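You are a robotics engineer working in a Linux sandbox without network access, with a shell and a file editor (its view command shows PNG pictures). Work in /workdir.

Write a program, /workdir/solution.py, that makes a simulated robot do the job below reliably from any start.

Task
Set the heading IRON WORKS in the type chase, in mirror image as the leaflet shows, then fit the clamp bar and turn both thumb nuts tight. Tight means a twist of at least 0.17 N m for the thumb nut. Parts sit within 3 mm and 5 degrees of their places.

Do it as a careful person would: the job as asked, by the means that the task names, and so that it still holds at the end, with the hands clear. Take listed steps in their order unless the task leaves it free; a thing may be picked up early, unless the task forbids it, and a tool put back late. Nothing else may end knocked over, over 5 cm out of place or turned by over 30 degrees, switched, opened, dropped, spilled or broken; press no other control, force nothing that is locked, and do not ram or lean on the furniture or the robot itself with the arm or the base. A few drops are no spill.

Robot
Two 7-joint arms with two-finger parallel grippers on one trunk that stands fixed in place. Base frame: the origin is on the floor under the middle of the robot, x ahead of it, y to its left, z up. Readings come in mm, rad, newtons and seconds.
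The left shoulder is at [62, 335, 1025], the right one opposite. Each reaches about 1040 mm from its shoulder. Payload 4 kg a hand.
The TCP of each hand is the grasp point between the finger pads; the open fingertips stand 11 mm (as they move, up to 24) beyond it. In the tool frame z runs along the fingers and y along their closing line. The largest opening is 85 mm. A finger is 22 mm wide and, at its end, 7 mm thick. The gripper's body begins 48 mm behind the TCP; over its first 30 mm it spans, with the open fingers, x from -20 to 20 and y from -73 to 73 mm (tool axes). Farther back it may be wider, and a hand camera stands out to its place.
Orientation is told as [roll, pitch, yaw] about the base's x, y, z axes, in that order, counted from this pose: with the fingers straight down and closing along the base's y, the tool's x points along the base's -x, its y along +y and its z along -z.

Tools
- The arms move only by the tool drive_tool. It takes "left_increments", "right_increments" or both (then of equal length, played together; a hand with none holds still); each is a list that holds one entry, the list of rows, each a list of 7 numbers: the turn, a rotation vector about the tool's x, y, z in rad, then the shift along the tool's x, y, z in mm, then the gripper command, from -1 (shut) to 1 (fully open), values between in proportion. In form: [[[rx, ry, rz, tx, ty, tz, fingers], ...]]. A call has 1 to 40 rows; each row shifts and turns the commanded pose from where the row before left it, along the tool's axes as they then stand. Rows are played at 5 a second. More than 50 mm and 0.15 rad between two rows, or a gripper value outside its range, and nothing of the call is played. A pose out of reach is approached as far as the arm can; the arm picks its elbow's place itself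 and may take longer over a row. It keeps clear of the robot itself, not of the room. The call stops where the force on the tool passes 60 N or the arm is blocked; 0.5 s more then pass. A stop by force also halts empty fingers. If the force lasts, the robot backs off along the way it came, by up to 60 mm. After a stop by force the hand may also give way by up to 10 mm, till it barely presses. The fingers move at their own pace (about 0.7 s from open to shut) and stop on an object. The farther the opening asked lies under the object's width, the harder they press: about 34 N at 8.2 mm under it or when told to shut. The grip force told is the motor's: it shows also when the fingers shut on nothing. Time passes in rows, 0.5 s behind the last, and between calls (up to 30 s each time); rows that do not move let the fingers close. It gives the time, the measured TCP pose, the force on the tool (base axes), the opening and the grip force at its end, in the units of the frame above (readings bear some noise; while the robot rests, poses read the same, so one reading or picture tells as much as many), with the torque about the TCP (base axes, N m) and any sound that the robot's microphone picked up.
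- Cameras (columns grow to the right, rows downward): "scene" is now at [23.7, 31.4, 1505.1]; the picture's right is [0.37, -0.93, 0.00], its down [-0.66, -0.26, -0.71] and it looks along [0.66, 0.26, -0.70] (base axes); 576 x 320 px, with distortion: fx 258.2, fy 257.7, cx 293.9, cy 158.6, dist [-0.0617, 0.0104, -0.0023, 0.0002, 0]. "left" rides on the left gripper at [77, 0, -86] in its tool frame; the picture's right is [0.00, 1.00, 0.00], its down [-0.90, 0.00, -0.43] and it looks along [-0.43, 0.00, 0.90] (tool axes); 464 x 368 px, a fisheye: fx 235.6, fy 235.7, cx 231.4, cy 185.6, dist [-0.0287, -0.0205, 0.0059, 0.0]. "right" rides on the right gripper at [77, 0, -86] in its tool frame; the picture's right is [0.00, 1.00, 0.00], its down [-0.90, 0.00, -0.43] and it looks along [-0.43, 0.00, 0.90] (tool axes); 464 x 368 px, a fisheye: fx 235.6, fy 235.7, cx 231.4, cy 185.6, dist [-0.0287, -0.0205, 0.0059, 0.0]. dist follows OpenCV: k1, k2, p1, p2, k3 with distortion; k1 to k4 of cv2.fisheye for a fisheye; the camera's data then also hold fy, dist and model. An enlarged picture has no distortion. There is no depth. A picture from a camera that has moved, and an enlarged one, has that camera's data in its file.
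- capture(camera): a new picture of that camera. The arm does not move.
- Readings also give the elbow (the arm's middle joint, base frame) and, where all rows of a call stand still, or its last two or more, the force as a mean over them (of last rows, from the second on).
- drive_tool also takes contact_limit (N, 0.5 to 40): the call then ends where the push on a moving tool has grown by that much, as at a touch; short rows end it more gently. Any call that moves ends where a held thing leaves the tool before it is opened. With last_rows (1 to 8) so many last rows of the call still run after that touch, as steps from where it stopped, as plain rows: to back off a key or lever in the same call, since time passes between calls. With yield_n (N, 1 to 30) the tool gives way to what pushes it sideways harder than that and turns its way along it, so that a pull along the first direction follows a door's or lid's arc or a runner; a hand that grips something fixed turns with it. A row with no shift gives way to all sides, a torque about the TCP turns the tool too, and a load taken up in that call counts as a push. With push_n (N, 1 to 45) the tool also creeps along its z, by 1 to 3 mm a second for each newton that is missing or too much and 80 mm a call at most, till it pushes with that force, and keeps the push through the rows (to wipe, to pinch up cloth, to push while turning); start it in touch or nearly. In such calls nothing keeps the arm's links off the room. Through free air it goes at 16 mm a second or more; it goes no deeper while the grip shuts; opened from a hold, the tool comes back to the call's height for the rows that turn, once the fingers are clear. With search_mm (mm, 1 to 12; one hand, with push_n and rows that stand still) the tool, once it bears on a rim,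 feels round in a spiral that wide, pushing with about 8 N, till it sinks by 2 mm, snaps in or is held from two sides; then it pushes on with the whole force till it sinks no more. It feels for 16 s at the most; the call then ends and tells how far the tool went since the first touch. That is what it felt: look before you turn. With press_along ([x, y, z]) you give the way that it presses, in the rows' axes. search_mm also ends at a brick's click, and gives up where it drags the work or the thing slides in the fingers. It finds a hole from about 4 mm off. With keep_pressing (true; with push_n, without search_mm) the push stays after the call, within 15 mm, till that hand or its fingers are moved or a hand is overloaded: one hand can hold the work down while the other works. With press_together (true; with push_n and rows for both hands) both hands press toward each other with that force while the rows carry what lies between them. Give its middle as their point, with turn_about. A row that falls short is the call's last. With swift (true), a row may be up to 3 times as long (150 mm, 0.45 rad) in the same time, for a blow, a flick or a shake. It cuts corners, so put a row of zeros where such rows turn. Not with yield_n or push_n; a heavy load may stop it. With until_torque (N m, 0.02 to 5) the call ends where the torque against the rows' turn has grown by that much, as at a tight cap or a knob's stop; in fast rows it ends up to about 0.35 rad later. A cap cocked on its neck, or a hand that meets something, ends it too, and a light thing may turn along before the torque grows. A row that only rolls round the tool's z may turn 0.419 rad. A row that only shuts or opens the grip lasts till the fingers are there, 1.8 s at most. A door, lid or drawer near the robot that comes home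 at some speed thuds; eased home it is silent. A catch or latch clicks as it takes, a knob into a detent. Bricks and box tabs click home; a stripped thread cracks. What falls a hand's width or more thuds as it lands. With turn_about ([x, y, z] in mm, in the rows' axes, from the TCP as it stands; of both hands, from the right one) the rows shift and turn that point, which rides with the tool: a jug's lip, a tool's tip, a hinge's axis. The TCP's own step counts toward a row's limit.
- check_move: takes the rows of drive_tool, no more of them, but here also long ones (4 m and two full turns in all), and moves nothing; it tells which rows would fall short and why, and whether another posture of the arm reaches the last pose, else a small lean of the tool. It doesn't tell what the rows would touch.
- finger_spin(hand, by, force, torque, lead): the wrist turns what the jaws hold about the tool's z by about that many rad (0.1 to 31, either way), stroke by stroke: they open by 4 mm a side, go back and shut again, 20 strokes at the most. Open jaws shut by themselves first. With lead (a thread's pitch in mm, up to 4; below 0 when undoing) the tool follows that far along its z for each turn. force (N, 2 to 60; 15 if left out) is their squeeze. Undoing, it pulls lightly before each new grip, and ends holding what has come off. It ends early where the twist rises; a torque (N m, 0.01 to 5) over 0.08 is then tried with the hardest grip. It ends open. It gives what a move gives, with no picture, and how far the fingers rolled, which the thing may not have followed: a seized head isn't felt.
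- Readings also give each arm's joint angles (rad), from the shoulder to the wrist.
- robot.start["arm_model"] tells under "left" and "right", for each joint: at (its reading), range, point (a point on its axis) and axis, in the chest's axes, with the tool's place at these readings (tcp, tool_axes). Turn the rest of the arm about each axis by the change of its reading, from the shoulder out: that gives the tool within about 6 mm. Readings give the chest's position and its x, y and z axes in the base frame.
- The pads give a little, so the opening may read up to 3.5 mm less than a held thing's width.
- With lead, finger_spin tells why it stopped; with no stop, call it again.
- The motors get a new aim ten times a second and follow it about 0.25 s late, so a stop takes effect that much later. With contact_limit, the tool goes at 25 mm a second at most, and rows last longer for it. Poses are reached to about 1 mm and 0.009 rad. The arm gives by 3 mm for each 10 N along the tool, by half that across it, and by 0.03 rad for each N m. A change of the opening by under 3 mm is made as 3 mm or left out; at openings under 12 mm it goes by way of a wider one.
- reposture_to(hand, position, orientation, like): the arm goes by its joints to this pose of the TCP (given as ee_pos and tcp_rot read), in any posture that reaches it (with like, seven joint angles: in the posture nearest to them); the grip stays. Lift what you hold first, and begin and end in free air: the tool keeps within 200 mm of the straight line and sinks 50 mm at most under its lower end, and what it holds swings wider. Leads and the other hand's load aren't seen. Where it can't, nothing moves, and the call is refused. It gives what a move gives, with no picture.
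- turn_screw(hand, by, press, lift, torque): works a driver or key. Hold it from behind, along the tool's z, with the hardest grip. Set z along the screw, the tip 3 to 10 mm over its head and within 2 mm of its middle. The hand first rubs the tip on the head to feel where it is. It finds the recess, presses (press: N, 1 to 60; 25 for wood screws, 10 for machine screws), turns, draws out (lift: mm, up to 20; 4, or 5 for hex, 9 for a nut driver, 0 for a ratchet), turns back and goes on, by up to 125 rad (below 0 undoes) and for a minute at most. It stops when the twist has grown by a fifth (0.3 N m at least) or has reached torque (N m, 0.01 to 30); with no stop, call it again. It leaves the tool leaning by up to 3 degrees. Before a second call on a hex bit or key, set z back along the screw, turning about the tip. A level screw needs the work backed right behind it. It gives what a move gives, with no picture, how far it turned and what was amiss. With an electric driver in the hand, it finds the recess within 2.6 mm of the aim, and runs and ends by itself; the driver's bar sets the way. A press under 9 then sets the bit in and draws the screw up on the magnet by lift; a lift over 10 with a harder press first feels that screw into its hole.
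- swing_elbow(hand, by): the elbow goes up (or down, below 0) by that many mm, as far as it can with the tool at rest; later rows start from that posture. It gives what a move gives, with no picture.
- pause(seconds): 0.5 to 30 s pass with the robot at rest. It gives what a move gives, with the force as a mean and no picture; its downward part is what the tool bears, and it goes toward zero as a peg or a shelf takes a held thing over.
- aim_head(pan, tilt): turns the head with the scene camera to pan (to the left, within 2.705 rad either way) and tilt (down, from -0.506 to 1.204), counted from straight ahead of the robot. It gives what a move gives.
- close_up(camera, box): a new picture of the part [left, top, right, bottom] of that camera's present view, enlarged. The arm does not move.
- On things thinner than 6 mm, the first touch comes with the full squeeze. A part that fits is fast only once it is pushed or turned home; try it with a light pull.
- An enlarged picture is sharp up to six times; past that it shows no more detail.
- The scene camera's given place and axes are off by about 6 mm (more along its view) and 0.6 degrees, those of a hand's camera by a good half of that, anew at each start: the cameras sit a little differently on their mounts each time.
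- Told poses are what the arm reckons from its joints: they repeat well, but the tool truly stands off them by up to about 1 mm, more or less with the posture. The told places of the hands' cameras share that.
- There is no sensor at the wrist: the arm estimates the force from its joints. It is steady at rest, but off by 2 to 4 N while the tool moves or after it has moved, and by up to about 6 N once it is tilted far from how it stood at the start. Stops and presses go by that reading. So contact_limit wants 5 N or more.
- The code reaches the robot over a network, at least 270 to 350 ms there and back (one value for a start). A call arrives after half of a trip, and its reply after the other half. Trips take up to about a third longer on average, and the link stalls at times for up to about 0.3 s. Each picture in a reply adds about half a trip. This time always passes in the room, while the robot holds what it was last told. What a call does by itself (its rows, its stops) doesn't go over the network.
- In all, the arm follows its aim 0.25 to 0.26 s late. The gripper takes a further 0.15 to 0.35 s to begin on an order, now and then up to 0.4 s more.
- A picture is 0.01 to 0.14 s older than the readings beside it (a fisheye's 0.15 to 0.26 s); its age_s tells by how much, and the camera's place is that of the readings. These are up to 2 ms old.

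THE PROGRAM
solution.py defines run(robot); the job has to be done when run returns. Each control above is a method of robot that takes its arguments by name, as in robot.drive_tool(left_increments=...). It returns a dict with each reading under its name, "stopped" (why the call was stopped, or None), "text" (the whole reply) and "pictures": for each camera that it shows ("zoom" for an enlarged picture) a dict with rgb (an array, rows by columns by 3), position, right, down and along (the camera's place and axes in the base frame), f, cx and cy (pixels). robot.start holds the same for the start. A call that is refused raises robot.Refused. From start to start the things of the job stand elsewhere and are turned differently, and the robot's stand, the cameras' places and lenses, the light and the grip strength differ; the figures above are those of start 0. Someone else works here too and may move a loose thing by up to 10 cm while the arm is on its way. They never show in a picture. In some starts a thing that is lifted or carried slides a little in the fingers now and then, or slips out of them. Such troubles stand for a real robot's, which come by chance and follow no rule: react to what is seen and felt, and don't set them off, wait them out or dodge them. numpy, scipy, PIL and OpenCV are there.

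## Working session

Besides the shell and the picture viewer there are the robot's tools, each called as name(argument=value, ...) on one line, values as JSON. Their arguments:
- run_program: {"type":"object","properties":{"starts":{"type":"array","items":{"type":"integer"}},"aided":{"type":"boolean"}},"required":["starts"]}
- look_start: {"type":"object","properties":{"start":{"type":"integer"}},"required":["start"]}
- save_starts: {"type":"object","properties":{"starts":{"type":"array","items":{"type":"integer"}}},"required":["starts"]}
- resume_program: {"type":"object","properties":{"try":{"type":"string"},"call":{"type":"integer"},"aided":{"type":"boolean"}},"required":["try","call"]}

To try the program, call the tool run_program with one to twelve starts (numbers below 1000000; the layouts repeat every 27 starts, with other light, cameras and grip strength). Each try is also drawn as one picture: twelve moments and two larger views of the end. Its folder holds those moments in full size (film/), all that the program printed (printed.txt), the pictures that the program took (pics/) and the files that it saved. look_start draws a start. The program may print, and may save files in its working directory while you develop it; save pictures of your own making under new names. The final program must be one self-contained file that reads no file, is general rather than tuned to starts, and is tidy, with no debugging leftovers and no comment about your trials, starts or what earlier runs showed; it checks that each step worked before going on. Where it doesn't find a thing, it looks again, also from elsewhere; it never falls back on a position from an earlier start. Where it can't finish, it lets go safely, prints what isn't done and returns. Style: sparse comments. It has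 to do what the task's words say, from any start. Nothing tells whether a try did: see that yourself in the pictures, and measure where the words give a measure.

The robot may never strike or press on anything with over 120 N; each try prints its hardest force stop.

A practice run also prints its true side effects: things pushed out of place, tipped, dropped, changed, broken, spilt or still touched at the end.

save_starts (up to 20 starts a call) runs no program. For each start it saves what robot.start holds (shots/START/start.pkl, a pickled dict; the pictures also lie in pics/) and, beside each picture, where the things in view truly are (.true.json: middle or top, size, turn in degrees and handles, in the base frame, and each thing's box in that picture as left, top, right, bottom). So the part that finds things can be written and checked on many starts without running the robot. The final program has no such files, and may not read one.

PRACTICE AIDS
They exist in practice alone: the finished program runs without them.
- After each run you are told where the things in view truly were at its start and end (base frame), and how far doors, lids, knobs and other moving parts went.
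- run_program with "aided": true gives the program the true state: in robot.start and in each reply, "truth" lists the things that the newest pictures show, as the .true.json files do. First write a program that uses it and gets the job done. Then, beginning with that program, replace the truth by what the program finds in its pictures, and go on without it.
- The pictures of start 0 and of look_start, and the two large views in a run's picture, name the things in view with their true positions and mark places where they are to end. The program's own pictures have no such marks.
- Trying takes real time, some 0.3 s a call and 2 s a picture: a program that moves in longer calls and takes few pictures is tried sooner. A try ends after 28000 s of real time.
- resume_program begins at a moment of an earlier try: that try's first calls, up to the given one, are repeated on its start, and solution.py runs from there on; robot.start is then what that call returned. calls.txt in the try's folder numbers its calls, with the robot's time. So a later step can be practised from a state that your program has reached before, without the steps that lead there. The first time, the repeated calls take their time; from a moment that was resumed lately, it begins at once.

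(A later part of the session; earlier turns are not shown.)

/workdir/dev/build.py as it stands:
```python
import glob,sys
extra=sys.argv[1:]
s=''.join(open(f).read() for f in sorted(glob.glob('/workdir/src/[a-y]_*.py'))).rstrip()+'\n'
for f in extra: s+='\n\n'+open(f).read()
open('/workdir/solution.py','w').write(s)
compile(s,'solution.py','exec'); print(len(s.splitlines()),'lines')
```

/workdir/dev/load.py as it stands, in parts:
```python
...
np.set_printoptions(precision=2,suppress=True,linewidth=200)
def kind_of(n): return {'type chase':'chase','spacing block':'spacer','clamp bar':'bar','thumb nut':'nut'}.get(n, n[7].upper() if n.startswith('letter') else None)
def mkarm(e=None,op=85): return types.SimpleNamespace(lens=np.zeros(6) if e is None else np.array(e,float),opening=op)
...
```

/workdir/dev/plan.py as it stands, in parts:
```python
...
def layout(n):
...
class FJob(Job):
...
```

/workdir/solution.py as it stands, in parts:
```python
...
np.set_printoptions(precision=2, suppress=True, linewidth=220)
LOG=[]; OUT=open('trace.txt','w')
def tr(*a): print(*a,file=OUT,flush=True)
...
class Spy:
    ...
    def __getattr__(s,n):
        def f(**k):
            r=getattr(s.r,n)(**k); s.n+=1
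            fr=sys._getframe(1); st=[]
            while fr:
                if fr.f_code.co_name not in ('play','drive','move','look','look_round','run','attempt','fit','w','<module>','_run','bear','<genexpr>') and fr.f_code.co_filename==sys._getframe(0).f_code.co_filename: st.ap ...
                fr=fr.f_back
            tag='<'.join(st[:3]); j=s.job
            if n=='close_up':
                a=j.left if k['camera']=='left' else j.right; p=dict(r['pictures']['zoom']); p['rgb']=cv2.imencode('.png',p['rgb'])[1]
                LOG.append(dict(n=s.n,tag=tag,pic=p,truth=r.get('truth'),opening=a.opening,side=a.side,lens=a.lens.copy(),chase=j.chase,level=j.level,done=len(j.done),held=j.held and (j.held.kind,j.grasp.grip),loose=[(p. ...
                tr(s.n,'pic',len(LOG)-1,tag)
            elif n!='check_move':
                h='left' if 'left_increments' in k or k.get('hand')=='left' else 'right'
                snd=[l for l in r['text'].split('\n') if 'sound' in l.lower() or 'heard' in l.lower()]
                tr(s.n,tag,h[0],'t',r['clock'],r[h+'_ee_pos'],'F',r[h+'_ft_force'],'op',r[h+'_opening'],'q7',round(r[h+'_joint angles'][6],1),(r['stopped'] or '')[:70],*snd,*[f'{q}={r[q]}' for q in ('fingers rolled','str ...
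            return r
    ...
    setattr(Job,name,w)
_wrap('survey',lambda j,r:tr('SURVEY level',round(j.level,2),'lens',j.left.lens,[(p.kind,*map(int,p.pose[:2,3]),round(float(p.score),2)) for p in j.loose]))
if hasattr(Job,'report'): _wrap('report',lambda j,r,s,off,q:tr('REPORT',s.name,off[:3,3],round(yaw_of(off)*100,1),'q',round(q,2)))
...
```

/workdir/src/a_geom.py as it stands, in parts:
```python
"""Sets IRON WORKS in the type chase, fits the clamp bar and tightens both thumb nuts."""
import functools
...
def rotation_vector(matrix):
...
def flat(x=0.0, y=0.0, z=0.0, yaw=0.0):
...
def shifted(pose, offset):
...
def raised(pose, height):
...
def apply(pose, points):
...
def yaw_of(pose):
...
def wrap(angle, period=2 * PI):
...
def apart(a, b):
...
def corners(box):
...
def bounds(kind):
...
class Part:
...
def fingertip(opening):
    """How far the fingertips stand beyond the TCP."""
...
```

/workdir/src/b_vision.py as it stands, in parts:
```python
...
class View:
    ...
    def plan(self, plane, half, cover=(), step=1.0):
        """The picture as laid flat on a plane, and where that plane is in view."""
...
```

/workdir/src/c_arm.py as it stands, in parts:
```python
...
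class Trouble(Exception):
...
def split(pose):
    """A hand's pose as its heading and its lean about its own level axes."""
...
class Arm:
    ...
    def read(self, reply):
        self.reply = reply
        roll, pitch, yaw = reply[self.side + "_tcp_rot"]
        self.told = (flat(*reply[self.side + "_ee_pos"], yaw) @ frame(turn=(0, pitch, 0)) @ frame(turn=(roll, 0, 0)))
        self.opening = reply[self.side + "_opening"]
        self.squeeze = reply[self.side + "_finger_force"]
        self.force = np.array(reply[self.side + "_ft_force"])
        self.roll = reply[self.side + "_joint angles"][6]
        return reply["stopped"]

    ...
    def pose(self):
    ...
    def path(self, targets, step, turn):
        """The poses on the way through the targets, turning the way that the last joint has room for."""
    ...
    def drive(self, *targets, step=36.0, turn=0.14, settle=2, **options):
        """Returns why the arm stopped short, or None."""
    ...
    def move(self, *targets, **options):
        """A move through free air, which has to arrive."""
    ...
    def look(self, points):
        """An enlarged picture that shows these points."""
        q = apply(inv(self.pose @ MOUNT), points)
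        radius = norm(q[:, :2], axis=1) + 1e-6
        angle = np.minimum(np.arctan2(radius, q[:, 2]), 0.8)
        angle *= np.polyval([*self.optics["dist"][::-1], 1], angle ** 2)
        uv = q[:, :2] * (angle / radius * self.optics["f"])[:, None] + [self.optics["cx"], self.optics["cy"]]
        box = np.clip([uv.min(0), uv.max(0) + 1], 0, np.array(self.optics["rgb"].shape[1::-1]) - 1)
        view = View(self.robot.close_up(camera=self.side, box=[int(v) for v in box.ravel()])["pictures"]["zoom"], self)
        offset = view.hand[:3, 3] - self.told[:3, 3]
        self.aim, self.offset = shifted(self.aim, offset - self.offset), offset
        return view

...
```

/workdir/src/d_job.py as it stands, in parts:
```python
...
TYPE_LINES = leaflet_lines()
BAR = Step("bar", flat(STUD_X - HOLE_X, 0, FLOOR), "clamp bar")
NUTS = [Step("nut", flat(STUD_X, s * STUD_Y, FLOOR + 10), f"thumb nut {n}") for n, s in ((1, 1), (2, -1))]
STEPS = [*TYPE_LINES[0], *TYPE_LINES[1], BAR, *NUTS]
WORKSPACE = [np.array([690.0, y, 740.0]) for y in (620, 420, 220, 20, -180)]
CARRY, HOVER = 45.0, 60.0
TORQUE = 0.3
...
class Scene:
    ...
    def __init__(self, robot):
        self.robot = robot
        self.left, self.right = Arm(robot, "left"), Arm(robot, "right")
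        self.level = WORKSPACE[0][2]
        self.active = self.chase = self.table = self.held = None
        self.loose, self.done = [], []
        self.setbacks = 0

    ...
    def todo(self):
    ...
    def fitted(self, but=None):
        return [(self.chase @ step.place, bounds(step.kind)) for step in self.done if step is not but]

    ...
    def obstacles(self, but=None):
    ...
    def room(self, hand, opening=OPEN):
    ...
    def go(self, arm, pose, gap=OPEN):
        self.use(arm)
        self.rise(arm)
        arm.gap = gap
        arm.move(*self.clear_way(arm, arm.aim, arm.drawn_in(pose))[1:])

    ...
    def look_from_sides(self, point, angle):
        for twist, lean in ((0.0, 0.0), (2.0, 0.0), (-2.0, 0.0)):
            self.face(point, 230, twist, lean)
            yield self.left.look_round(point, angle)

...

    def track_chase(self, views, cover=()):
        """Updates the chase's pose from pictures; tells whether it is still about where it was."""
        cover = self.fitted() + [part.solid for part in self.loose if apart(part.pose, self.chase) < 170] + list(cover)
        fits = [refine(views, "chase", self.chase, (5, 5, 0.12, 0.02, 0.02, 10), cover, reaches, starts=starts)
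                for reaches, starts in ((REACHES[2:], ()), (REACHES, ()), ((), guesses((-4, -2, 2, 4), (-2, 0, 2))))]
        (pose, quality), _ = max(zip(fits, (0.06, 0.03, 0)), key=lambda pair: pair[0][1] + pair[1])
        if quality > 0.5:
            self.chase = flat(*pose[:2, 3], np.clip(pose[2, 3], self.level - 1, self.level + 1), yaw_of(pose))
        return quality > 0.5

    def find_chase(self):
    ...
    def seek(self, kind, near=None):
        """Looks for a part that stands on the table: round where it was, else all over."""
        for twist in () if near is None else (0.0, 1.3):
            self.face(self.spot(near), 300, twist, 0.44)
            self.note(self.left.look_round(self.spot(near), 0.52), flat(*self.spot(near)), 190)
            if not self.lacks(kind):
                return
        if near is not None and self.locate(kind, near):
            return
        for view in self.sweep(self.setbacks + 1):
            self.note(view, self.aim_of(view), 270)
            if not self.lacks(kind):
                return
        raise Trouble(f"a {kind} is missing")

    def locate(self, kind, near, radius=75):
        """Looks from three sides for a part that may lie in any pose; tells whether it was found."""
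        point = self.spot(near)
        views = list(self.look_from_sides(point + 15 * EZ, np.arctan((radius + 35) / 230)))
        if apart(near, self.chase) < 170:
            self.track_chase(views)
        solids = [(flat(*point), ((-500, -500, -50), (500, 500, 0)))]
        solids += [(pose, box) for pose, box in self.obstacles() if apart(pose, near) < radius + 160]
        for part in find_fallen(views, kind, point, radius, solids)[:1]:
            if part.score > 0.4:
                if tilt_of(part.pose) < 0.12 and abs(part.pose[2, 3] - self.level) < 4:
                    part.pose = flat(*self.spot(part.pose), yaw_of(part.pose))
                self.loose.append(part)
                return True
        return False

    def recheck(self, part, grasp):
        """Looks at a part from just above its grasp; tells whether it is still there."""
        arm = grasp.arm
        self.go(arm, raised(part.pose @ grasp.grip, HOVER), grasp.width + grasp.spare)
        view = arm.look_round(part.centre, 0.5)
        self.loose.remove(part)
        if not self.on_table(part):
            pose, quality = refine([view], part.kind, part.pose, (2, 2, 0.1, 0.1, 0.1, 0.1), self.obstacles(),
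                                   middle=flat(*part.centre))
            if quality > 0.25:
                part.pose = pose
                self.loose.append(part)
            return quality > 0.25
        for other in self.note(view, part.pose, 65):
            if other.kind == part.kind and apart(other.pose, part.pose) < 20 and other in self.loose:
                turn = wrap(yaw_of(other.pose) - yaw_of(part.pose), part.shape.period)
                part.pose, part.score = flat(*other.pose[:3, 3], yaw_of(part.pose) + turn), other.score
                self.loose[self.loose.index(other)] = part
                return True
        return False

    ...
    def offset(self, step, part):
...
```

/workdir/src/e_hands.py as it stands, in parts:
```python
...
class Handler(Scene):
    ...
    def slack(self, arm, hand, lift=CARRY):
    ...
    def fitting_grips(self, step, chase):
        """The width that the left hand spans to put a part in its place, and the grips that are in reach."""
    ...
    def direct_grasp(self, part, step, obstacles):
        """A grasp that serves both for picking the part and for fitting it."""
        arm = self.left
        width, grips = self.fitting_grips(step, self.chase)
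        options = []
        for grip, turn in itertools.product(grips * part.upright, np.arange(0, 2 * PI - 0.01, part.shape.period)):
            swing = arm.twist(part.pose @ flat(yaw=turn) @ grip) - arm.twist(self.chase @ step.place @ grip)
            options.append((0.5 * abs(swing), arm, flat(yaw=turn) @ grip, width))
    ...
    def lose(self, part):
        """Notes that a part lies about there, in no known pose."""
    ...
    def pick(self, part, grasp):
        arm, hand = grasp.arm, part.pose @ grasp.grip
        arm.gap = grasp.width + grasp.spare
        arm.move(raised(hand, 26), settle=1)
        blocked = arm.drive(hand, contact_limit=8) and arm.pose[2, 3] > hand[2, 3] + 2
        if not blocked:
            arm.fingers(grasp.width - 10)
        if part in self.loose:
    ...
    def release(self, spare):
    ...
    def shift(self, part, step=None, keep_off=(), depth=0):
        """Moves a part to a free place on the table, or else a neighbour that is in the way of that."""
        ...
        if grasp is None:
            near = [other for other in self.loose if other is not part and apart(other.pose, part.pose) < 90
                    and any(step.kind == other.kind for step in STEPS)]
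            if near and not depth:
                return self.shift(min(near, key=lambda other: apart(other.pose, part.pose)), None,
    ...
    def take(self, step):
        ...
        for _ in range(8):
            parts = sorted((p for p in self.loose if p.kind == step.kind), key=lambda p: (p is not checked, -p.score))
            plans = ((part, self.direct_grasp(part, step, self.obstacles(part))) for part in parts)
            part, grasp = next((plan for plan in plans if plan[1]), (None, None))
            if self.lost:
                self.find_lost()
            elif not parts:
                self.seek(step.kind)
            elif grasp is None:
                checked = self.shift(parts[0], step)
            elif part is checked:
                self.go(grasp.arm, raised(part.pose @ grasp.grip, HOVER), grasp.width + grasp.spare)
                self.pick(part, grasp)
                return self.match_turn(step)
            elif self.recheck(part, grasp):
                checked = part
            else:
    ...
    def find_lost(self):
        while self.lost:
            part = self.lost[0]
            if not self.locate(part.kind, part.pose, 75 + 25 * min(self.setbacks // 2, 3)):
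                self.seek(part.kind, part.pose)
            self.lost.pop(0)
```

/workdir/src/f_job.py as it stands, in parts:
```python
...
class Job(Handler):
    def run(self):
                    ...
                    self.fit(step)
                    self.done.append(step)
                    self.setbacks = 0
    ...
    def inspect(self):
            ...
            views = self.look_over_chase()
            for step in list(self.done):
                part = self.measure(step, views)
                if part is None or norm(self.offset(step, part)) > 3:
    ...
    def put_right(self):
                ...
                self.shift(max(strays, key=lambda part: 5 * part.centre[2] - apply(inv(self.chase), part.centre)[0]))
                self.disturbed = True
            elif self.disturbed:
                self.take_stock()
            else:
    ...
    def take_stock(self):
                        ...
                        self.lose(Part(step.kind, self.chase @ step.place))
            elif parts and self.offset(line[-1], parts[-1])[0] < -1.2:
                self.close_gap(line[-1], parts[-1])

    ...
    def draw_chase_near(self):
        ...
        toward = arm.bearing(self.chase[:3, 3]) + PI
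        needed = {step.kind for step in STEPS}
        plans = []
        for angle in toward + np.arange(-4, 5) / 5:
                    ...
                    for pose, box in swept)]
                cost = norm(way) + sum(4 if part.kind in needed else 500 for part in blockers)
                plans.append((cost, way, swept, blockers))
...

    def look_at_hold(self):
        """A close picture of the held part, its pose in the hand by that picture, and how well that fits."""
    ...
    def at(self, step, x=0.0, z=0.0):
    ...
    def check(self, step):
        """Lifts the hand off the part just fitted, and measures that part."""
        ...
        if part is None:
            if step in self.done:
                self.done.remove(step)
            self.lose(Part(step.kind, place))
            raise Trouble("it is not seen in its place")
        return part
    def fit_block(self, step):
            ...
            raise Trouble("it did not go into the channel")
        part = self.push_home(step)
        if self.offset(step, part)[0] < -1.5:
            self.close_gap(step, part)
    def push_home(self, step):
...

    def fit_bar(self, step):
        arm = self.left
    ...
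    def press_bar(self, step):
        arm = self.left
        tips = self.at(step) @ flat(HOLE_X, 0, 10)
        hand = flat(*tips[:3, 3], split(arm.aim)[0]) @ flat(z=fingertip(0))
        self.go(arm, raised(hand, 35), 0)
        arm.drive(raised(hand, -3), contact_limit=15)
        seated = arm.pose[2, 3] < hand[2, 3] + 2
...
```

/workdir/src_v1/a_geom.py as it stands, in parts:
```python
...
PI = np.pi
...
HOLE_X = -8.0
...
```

```bash
cd /workdir; python - <<'EOF'
import re
def sub(f,a,b,n=1):
    s=open(f).read(); assert s.count(a)>=1,(f,a); 
    if n==1: assert s.count(a)==1,(f,a,s.count(a))
    open(f,'w').write(s.replace(a,b))
D,E,F='src/d_job.py','src/e_hands.py','src/f_job.py'
sub(D,"STEPS = [*TYPE_LINES[0], *TYPE_LINES[1], BAR, *NUTS]\n","STEPS = [*TYPE_LINES[0], *TYPE_LINES[1], BAR, *NUTS]\nNEEDED = {step.kind for step in STEPS}\n")
sub(D,"""        self.active = self.chase = self.table = self.held = None
        self.loose, self.done = [], []
""","""        self.active = self.chase = self.table = self.firm_ground = self.held = None
        self.loose, self.done = [], set()
""")
sub(D,"for step in self.done if step is not but]","for step in STEPS if step in self.done - {but}]")
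sub(D,"""        arm.gap = gap
        arm.move(*self.clear_way""","""        if not self.held:
            arm.gap = gap
        arm.move(*self.clear_way""")
sub(D,"""        if near is not None and self.locate(kind, near):
            return
""","""        if near is not None and self.locate(kind, near, 75 + 25 * min(self.setbacks // 2, 3)):
            return
""")
sub(D,"def locate(self, kind, near, radius=75):","def locate(self, kind, near, radius):")
sub(E,"""        arm, hand = grasp.arm, part.pose @ grasp.grip
        arm.gap = grasp.width + grasp.spare
        arm.move(raised(hand, 26), settle=1)
""","""        arm, hand = grasp.arm, part.pose @ grasp.grip
        arm.gap = grasp.width + grasp.spare
        if norm(rotation_vector(inv(hand) @ arm.aim)) > 0.15 or apart(hand, arm.aim) > 6:
            self.go(arm, raised(hand, HOVER), arm.gap)
        arm.move(raised(hand, 26), settle=1)
""")
sub(E,"""            near = [other for other in self.loose if other is not part and apart(other.pose, part.pose) < 90
                    and any(step.kind == other.kind for step in STEPS)]
""","""            near = [other for other in self.loose
                    if other is not part and other.kind in NEEDED and apart(other.pose, part.pose) < 90]
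""")
sub(E,"""            parts = sorted((p for p in self.loose if p.kind == step.kind), key=lambda p: (p is not checked, -p.score))
            plans = ((part, self.direct_grasp(part, step, self.obstacles(part))) for part in parts)
            part, grasp = next((plan for plan in plans if plan[1]), (None, None))
            if self.lost:
                self.find_lost()
            elif not parts:
                self.seek(step.kind)
            elif grasp is None:
                checked = self.shift(parts[0], step)
            elif part is checked:
                self.go(grasp.arm, raised(part.pose @ grasp.grip, HOVER), grasp.width + grasp.spare)
                self.pick(part, grasp)
""","""            self.find_lost()
            parts = sorted((p for p in self.loose if p.kind == step.kind), key=lambda p: (p is not checked, -p.score))
            plans = ((part, self.direct_grasp(part, step, self.obstacles(part))) for part in parts)
            part, grasp = next((plan for plan in plans if plan[1]), (None, None))
            if not parts:
                self.seek(step.kind)
            elif grasp is None:
                self.shift(parts[0], step)
            elif part is checked:
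                self.pick(part, grasp)
""")
sub(E,"""            part = self.lost[0]
            if not self.locate(part.kind, part.pose, 75 + 25 * min(self.setbacks // 2, 3)):
                self.seek(part.kind, part.pose)
            self.lost.pop(0)
""","""            self.seek(self.lost[0].kind, self.lost[0].pose)
            self.lost.pop(0)
""")
sub(E,"""        arm = self.left
        width, grips = self.fitting_grips(step, self.chase)
        options = []
        for grip, turn in itertools.product(grips * part.upright, np.arange(0, 2 * PI - 0.01, part.shape.period)):
""","""        if not part.upright:
            return None
        arm, options = self.left, []
        width, grips = self.fitting_grips(step, self.chase)
        for grip, turn in itertools.product(grips, np.arange(0, 2 * PI - 0.01, part.shape.period)):
""")
sub(F,"self.done.append(step)","self.done.add(step)")
sub(F,"""            for step in list(self.done):
""","""            for step in set(self.done):
""")
sub(F,"""            if step in self.done:
                self.done.remove(step)
            self.lose(Part(step.kind, place))
""","""            self.done.discard(step)
            self.lose(Part(step.kind, place))
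""")
sub(F,"        needed = {step.kind for step in STEPS}\n","")
sub(F,"part.kind in needed","part.kind in NEEDED")
sub(F,"""            self.disturbed = True
            raise Trouble("the chase is not where it was")""","""            self.disturbed = True
            self.find_chase()
            raise Trouble("the chase is not where it was")""")
s=open(F).read()
a=s.index("        part = self.push_home(step)\n        if self.offset(step, part)[0] < -1.5:"); b=s.index("    def fit_bar(")
s=s[:a]+'''        self.push_along(3 - self.offset(step, self.held)[0], 9)
        self.release(4.0)
        self.close_gap(step, self.check(step))

    def push_along(self, distance, force):
        arm = self.left
        way = distance * self.chase[:3, 0]
        arm.drive(shifted(arm.aim, way), contact_limit=force, step=max(1.0, abs(distance) / 25))

    def shut_hand_at(self, tips, height):
        """Takes the shut fingers to above a pose of their tips, and returns the hand's pose down there."""
        arm = self.left
        hands = [tips @ flat(z=fingertip(0), yaw=yaw) for yaw in (0, PI)]
        hand = max(hands, key=lambda hand: min(self.slack(arm, hand, height), self.room(hand, 0)))
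        self.go(arm, raised(hand, height), 0)
        return hand

    def close_gap(self, step, part):
        """Pushes a line of type up to the end wall by its last block."""
        arm = self.left
        for _ in range(2):
            gap = -self.offset(step, part)[0]
            if gap < 1.5:
                return
            hand = self.shut_hand_at(self.at(step, -gap - part.shape.size[0] / 2 - 13.5, 5), 45)
            arm.drive(hand, contact_limit=8)
            if arm.pose[2, 3] < hand[2, 3] + 8:
                self.push_along(gap + 5, 14)
                arm.drive(shifted(arm.pose, -2 * self.chase[:3, 0]), settle=0)
            arm.move(raised(arm.aim, 25), settle=0)
            arm.gap = 34.0
            part = self.check(step)

'''+s[b:]
a=s.index("        tips = self.at(step) @ flat(HOLE_X, 0, 10)"); b=s.index("        arm.drive(raised(hand, -3), contact_limit=15)")
s=s[:a]+"        hand = self.shut_hand_at(self.at(step) @ flat(HOLE_X, 0, 10, PI / 2), 35)\n"+s[b:]
s=s.replace("""            elif parts and self.offset(line[-1], parts[-1])[0] < -1.2:
""","""            elif parts:
""")
open(F,'w').write(s)
EOF
cat > dev/dbg.py <<'EOF'
import pickle, sys, time, traceback
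np.set_printoptions(precision=2, suppress=True, linewidth=220)
LOG=[]; OUT=open('trace.txt','w')
def tr(*a): print(*a,file=OUT,flush=True)
def kind_of(n): return {'type chase':'chase','spacing block':'spacer','clamp bar':'bar','thumb nut':'nut'}.get(n, n[7].upper() if n.startswith('letter') else None)
class Spy:
    def __init__(s,r): s.r=r; s.start=r.start; s.Refused=r.Refused; s.n=0; s.job=None
    def __getattr__(s,n):
        def f(**k):
            r=getattr(s.r,n)(**k); s.n+=1
            fr=sys._getframe(1); st=[]
            while fr:
                if fr.f_code.co_name not in ('play','drive','move','look','look_round','run','attempt','fit','w','<module>','_run','bear','<genexpr>','<lambda>') and fr.f_code.co_filename==sys._getframe(0).f_code.co_filename: st.append(fr.f_code.co_name)
                fr=fr.f_back
            tag='<'.join(st[:4]); j=s.job
            if n=='close_up':
                a=j.left if k['camera']=='left' else j.right; p=dict(r['pictures']['zoom']); p['rgb']=cv2.imencode('.png',p['rgb'])[1]
                LOG.append(dict(n=s.n,tag=tag,pic=p,truth=r.get('truth'),opening=a.opening,side=a.side,lens=a.lens.copy(),chase=j.chase,level=j.level,done=[STEPS.index(q) for q in j.done],held=j.held and (j.held.kind,j.grasp.grip.copy()),loose=[(p.kind,p.pose,p.score) for p in j.loose],lost=[(p.kind,p.pose) for p in j.lost]))
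                tr(s.n,'pic',len(LOG)-1,tag)
            elif n!='check_move':
                h='left' if 'left_increments' in k or k.get('hand')=='left' else 'right'
                snd=[l for l in r['text'].split('\n') if 'sound' in l.lower() or 'heard' in l.lower()]
                tr(s.n,tag,h[0],'t',r['clock'],r[h+'_ee_pos'],'F',r[h+'_ft_force'],'op',r[h+'_opening'],'q7',round(r[h+'_joint angles'][6],1),(r['stopped'] or '')[:70],*snd,*[f'{q}={r[q]}' for q in ('fingers rolled','strokes') if q in r])
            return r
        return f
def _wrap(name,after):
    old=getattr(Job,name)
    def w(self,*a,**k):
        r=old(self,*a,**k); after(self,r,*a,**k); return r
    setattr(Job,name,w)
def _pp(p): return (p.kind,*[round(float(v),1) for v in p.centre],'up',*[round(float(v),2) for v in p.pose[2,:3]],'yaw',round(float(np.degrees(yaw_of(p.pose)))),'q',round(float(p.score),2))
_wrap('survey',lambda j,r:tr('SURVEY level',round(j.level,2),'lens',j.left.lens,[(p.kind,*map(int,p.pose[:2,3]),round(float(p.score),2)) for p in j.loose]))
_wrap('measure',lambda j,r,s,v,*a:tr('MEASURE',s.name,a,r and (j.offset(s,r),round(float(wrap(yaw_of(inv(j.chase@s.place)@r.pose),r.shape.period))*100,1),'q',round(float(r.score),2))))
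_wrap('look_at_hold',lambda j,r:tr('HOLD',j.held.kind,(r[1]@j.grasp.grip)[:3,3],rotation_vector(r[1]@j.grasp.grip)*100,'q',round(r[2],2)))
_wrap('track_chase',lambda j,r,*a:tr('CHASE',r,j.chase[:3,3],round(np.degrees(yaw_of(j.chase)),1)))
_wrap('locate',lambda j,r,*a:tr('LOCATE',a[0],r and _pp(j.loose[-1])))
_wrap('lose',lambda j,r,p:tr('LOSE',_pp(p)))
_wrap('recheck',lambda j,r,p,g:tr('RECHECK',r,_pp(p),g.arm.side,g.spare))
_wrap('seek',lambda j,r,k,*a:tr('SEEK',[_pp(p) for p in j.loose if p.kind==k]))
_print=print
def print(*a,**k):
    _print(*a,**k)
    if 'file' not in k: _print('PRINT',*a,file=OUT,flush=True)
_run=run; _init=Job.__init__
def _i(self,robot): _init(self,robot); robot.job=self
Job.__init__=_i
def run(robot):
    t=time.time(); c=time.process_time()
    try: _run(Spy(robot))
    finally: pickle.dump(LOG,open('log.pkl','wb')); tr('real',round(time.time()-t),'cpu',round(time.process_time()-c))
EOF
python - <<'EOF'
s=open('/workdir/dev/plan.py').read()
a=s.index("    def recheck(s")
s=s[:a]+'''        spots=[p.centre for p in s.loose]+list(apply(s.chase,corners(bounds("chase")))); s.firm_ground=cv2.convexHull(np.float32(spots)[:,:2].copy())
    def recheck(s,part,g): s.active=g.arm; return True
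    def pick(s,part,g): s.loose.remove(part); s.held,s.grasp=part,g
    def put_down(s,pose):
        l=split(s.grasp.grip)[1][1]; s.ev.append(f'{s.held.kind[:3]}{s.grasp.arm.side[0].upper()}{l:.1f}'); s.held.pose=pose; s.loose.append(s.held); s.held=None
    def drag_chase(s,g,way): s.chase=shifted(s.chase,way); s.ev.append(f'CH{norm(way):.0f}')
    def seek(s,*a): raise RuntimeError('seek')
    def carry(s,pose): assert s.left.slack(pose@s.grasp.grip)>-1,'bad grip'
    def line_up(s,step): pass
    def inspect_hold(s): pass
    def take_stock(s): s.disturbed=False
    def fit_block(s,step): s.held=None
    fit_bar=fit_nut=fit_block
    def survey(s): pass
if __name__=='__main__':
    seed=int(sys.argv[1]); N=[int(a) for a in sys.argv[2:]] or range(27)
    for n in N:
        j=FJob(n,np.random.default_rng(seed*100+n) if seed else None); t=time.time(); j.robot.Refused=KeyError
        try: j.run(); r='ok' if not j.todo else 'FAIL'
        except RuntimeError as e: st=j.todo[0]; r=f'FAIL {st.name}: {e} {[(*p.pose[:2,3].round(),round(np.degrees(yaw_of(p.pose)))) for p in j.loose+j.lost if p.kind==st.kind]}'.replace('np.float64','')
        if r!='ok' or not seed: print(n,r,' '.join(j.ev),round(time.time()-t,1),flush=True)
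'''
open('/workdir/dev/plan.py','w').write(s)
EOF
time python dev/plan.py 0
```

```text
0 ok IL0.2 spaR0.0 WL-0.4 OR0.0 RL0.4 3.5
1 ok CH10 OL-0.3 OL0.1 SL0.2 barL0.0 nutR0.0 3.1
2 ok CH10 OR0.1 OL0.1 KL0.3 1.9
3 ok spaL0.4 WL0.4 KL0.1 nutR0.0 4.6
4 ok NL-0.2 WL0.3 OL0.4 SL0.0 barL0.0 nutL0.1 6.1
5 FAIL thumb nut 2: seek [] CH18 spaL0.4 OR0.0 2.1
6 ok IL0.3 spaL0.4 RL0.3 barR0.0 3.2
7 ok OL0.0 SL0.0 CH34 RL0.2 3.3
8 ok CH30 WR0.1 SL0.1 nutL0.2 3.1
9 ok NL0.2 WL0.2 OL0.1 barR0.0 3.2
10 ok spaL0.0 IL0.0 CH62 spaL0.0 WL0.2 barL-0.1 nutR0.0 6.9
11 ok IL0.3 spaL0.2 WR0.2 OL0.1 nutR0.0 3.5
12 ok CH46 WR0.0 OR0.0 RL0.0 SL0.2 barL0.1 nutR0.3 4.1
13 ok CH18 KR0.2 SL0.4 barL-0.1 3.2
14 ok WL0.0 CH38 spaL0.2 barR0.0 nutR0.1 5.0
15 ok CH14 OL0.2 KL-0.3 nutL0.1 2.6
16 ok RL0.3 nutL0.1 2.0
17 ok KL0.0 CH58 NL0.1 spaL0.4 OL0.2 barR-0.1 3.7
18 ok IL0.0 OR0.0 OL0.1 KL-0.1 nutL0.5 nutR0.1 8.0
19 ok barR0.2 nutR0.1 4.8
20 ok KL0.0 CH46 spaL0.3 spaL0.2 WL0.3 barR0.0 7.2
21 ok NL0.3 WR0.0 OL0.1 nutL0.2 4.4
22 ok NL0.1 WL0.4 OL-0.2 KL0.3 2.8
23 ok CH22 spaL-0.1 barR-0.1 nutL0.1 2.6
24 ok spaL0.4 KL0.4 barR0.0 nutR0.0 3.5
25 ok spaL0.0 IL0.0 CH66 WL0.2 OR0.1 KL0.0 barR0.0 5.6
26 ok spaL0.0 CH42 IL0.2 spaL0.2 nutL0.2 4.7
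real	1m50.308s
user	1m50.070s
sys	0m0.184s
```

```bash
cd /workdir; python - <<'EOF'
import sys; sys.argv=['x']; sys.path.insert(0,'dev')
from plan import *
print([(p.kind,p.pose[:2,3].round()) for p in layout(5)])
EOF
python dev/build.py dev/dbg.py
```

```text
[('chase', array([721., 173.])), ('spacer', array([819.,  15.])), ('I', array([746., 497.])), ('R', array([580., 653.])), ('O', array([ 709., -175.])), ('N', array([740., 418.])), ('spacer', array([609., 451.])), ('W', array([627., 311.])), ('O', array([593., 234.])), ('R', array([651., 373.])), ('K', array([559., 337.])), ('S', array([746., 349.])), ('bar', array([657., -33.])), ('nut', array([ 595., -122.])), ('E', array([690., 560.])), ('M', array([770., 560.]))]
1871 lines
```

run_program(starts=[21,3], aided=true)

```text
start 21: the program ran to its end; ended at 1113 s after 385 calls; force stops 0; side effects: none; picture: runs/013_start21/film.png
truly, at the start (base frame, mm): type chase middle [707.0, 264.0, 755.0], turned -81.0 degrees; spacing block middle [533.0, 324.0, 749.0], turned 57.0 degrees; letter i block middle [603.0, 330.0, 752.0], turned -28.0 degrees; letter r block middle [570.0, 233.0, 752.0], turned 66.0 degrees; letter o block middle [543.0, 86.0, 752.0], turned -167.0 degrees; letter n block middle [815.0, 193.0, 752.0], turned 156.0 degrees; spacing block middle [730.0, 412.0, 749.0], turned 152.0 degrees; letter w block middle [655.0, -128.0, 752.0], turned 139.0 degrees; letter o block middle [767.0, 492.0, 752.0], turned -85.0 degrees; letter r block middle [574.0, 499.0, 752.0], turned -180.0 degrees; letter k block middle [564.0, -56.0, 752.0], turned 35.0 degrees; letter s block middle [573.0, 429.0, 752.0], turned -5.0 degrees; clamp bar middle [717.0, 57.0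, 745.0], turned 118.0 degrees; thumb nut middle [611.0, 78.0, 746.0], turned 127.0 degrees; thumb nut middle [791.0, 129.0, 746.0], turned 91.0 degrees; letter e block middle [690.0, 560.0, 752.0], turned -90.0 degrees
truly, at the end (base frame, mm): type chase middle [707.0, 264.0, 755.0], turned -80.0 degrees; spacing block middle [724.0, 299.0, 759.0], turned 100.0 degrees; letter i block middle [739.0, 208.0, 762.0], turned 100.0 degrees; letter r block middle [736.0, 226.0, 762.0], turned -80.0 degrees; letter o block middle [733.0, 249.0, 762.0], turned 100.0 degrees; letter n block middle [728.0, 276.0, 762.0], turned -80.0 degrees; spacing block middle [742.0, 192.0, 759.0], turned -80.0 degrees; letter w block middle [697.0, 193.0, 762.0], turned -80.0 degrees; letter o block middle [691.0, 224.0, 762.0], turned 100.0 degrees; letter r block middle [687.0, 247.0, 762.0], turned -80.0 degrees; letter k block middle [683.0, 270.0, 762.0], turned -80.0 degrees; letter s block middle [680.0, 292.0, 762.0], turned -80.0 degrees; clamp bar middle [695.0, 329.0, 755.0], turned -80.0 degrees; thumb nut middle [724.0, 342.0, 766.0], turned 137.0 degrees; thumb nut middle [665.0, 332.0, 766.0], turned 96.0 degrees; chalk pack middle [670.0, -515.0, 750.0], turned 0.0 degrees
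O in line 1: it did not go into the channel; trying again
R in line 2: it did not go into the channel; trying again
K in line 2: it did not go into the channel; trying again
clamp bar: it slipped out of the fingers; trying again
Not done: I in line 1

start 3: the program ran to its end; ended at 1855 s after 448 calls; force stops 0; side effects: none; picture: runs/013_start3/film.png
truly, at the start (base frame, mm): type chase middle [720.0, 246.0, 755.0], turned -90.0 degrees; spacing block middle [625.0, 349.0, 749.0], turned 125.0 degrees; letter i block middle [715.0, 402.0, 752.0], turned 106.0 degrees; letter r block middle [679.0, 447.0, 752.0], turned 83.0 degrees; letter o block middle [556.0, -5.0, 752.0], turned 124.0 degrees; letter n block middle [677.0, 611.0, 752.0], turned -66.0 degrees; spacing block middle [818.0, 415.0, 749.0], turned -98.0 degrees; letter w block middle [821.0, 231.0, 752.0], turned 66.0 degrees; letter o block middle [552.0, 317.0, 752.0], turned 20.0 degrees; letter r block middle [564.0, 375.0, 752.0], turned 111.0 degrees; letter k block middle [746.0, 101.0, 752.0], turned 61.0 degrees; letter s block middle [754.0, 455.0, 752.0], turned -6.0 degrees; clamp bar middle [662.0, -6.0, 745.0], turned 152.0 degrees; thumb nut middle [637.0, 100.0, 746.0], turned 39.0 degrees; thumb nut middle [671.0, -183.0, 746.0], turned -166.0 degrees; letter e block middle [690.0, 560.0, 752.0], turned -90.0 degrees
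truly, at the end (base frame, mm): type chase middle [712.0, 246.0, 755.0], turned -86.0 degrees; spacing block middle [739.0, 172.0, 759.0], turned -86.0 degrees; letter i block middle [738.0, 188.0, 762.0], turned 94.0 degrees; letter r block middle [737.0, 206.0, 762.0], turned -86.0 degrees; letter o block middle [736.0, 230.0, 762.0], turned -86.0 degrees; letter n block middle [734.0, 256.0, 762.0], turned 94.0 degrees; spacing block middle [732.0, 280.0, 759.0], turned -86.0 degrees; letter w block middle [694.0, 177.0, 762.0], turned -86.0 degrees; letter o block middle [692.0, 208.0, 762.0], turned 94.0 degrees; letter r block middle [691.0, 232.0, 762.0], turned -86.0 degrees; letter k block middle [689.0, 255.0, 762.0], turned -86.0 degrees; letter s block middle [687.0, 277.0, 762.0], turned -86.0 degrees; clamp bar middle [707.0, 312.0, 755.0], turned -86.0 degrees; thumb nut middle [737.0, 323.0, 766.0], turned 54.0 degrees; thumb nut middle [677.0, 319.0, 773.0], turned -149.0 degrees; chalk pack middle [670.0, -515.0, 750.0], turned 0.0 degrees
W in line 2: it slipped out of the fingers; trying again
W in line 2: it did not go into the channel; trying again
thumb nut 2: it did not run down tight; trying again
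thumb nut 2: it slipped out of the fingers; trying again
thumb nut 2: it slipped out of the fingers; trying again
thumb nut 2: it slipped out of the fingers; trying again
thumb nut 2: there is no way to move it; trying again
thumb nut 2: there is no way to move it; trying again
thumb nut 2: there is no way to move it; trying again
thumb nut 2: there is no way to move it; trying again
thumb nut 2: there is no way to move it; trying again
thumb nut 2: there is no way to move it; trying again
the chase is not to be seen
Not done: thumb nut 2
```

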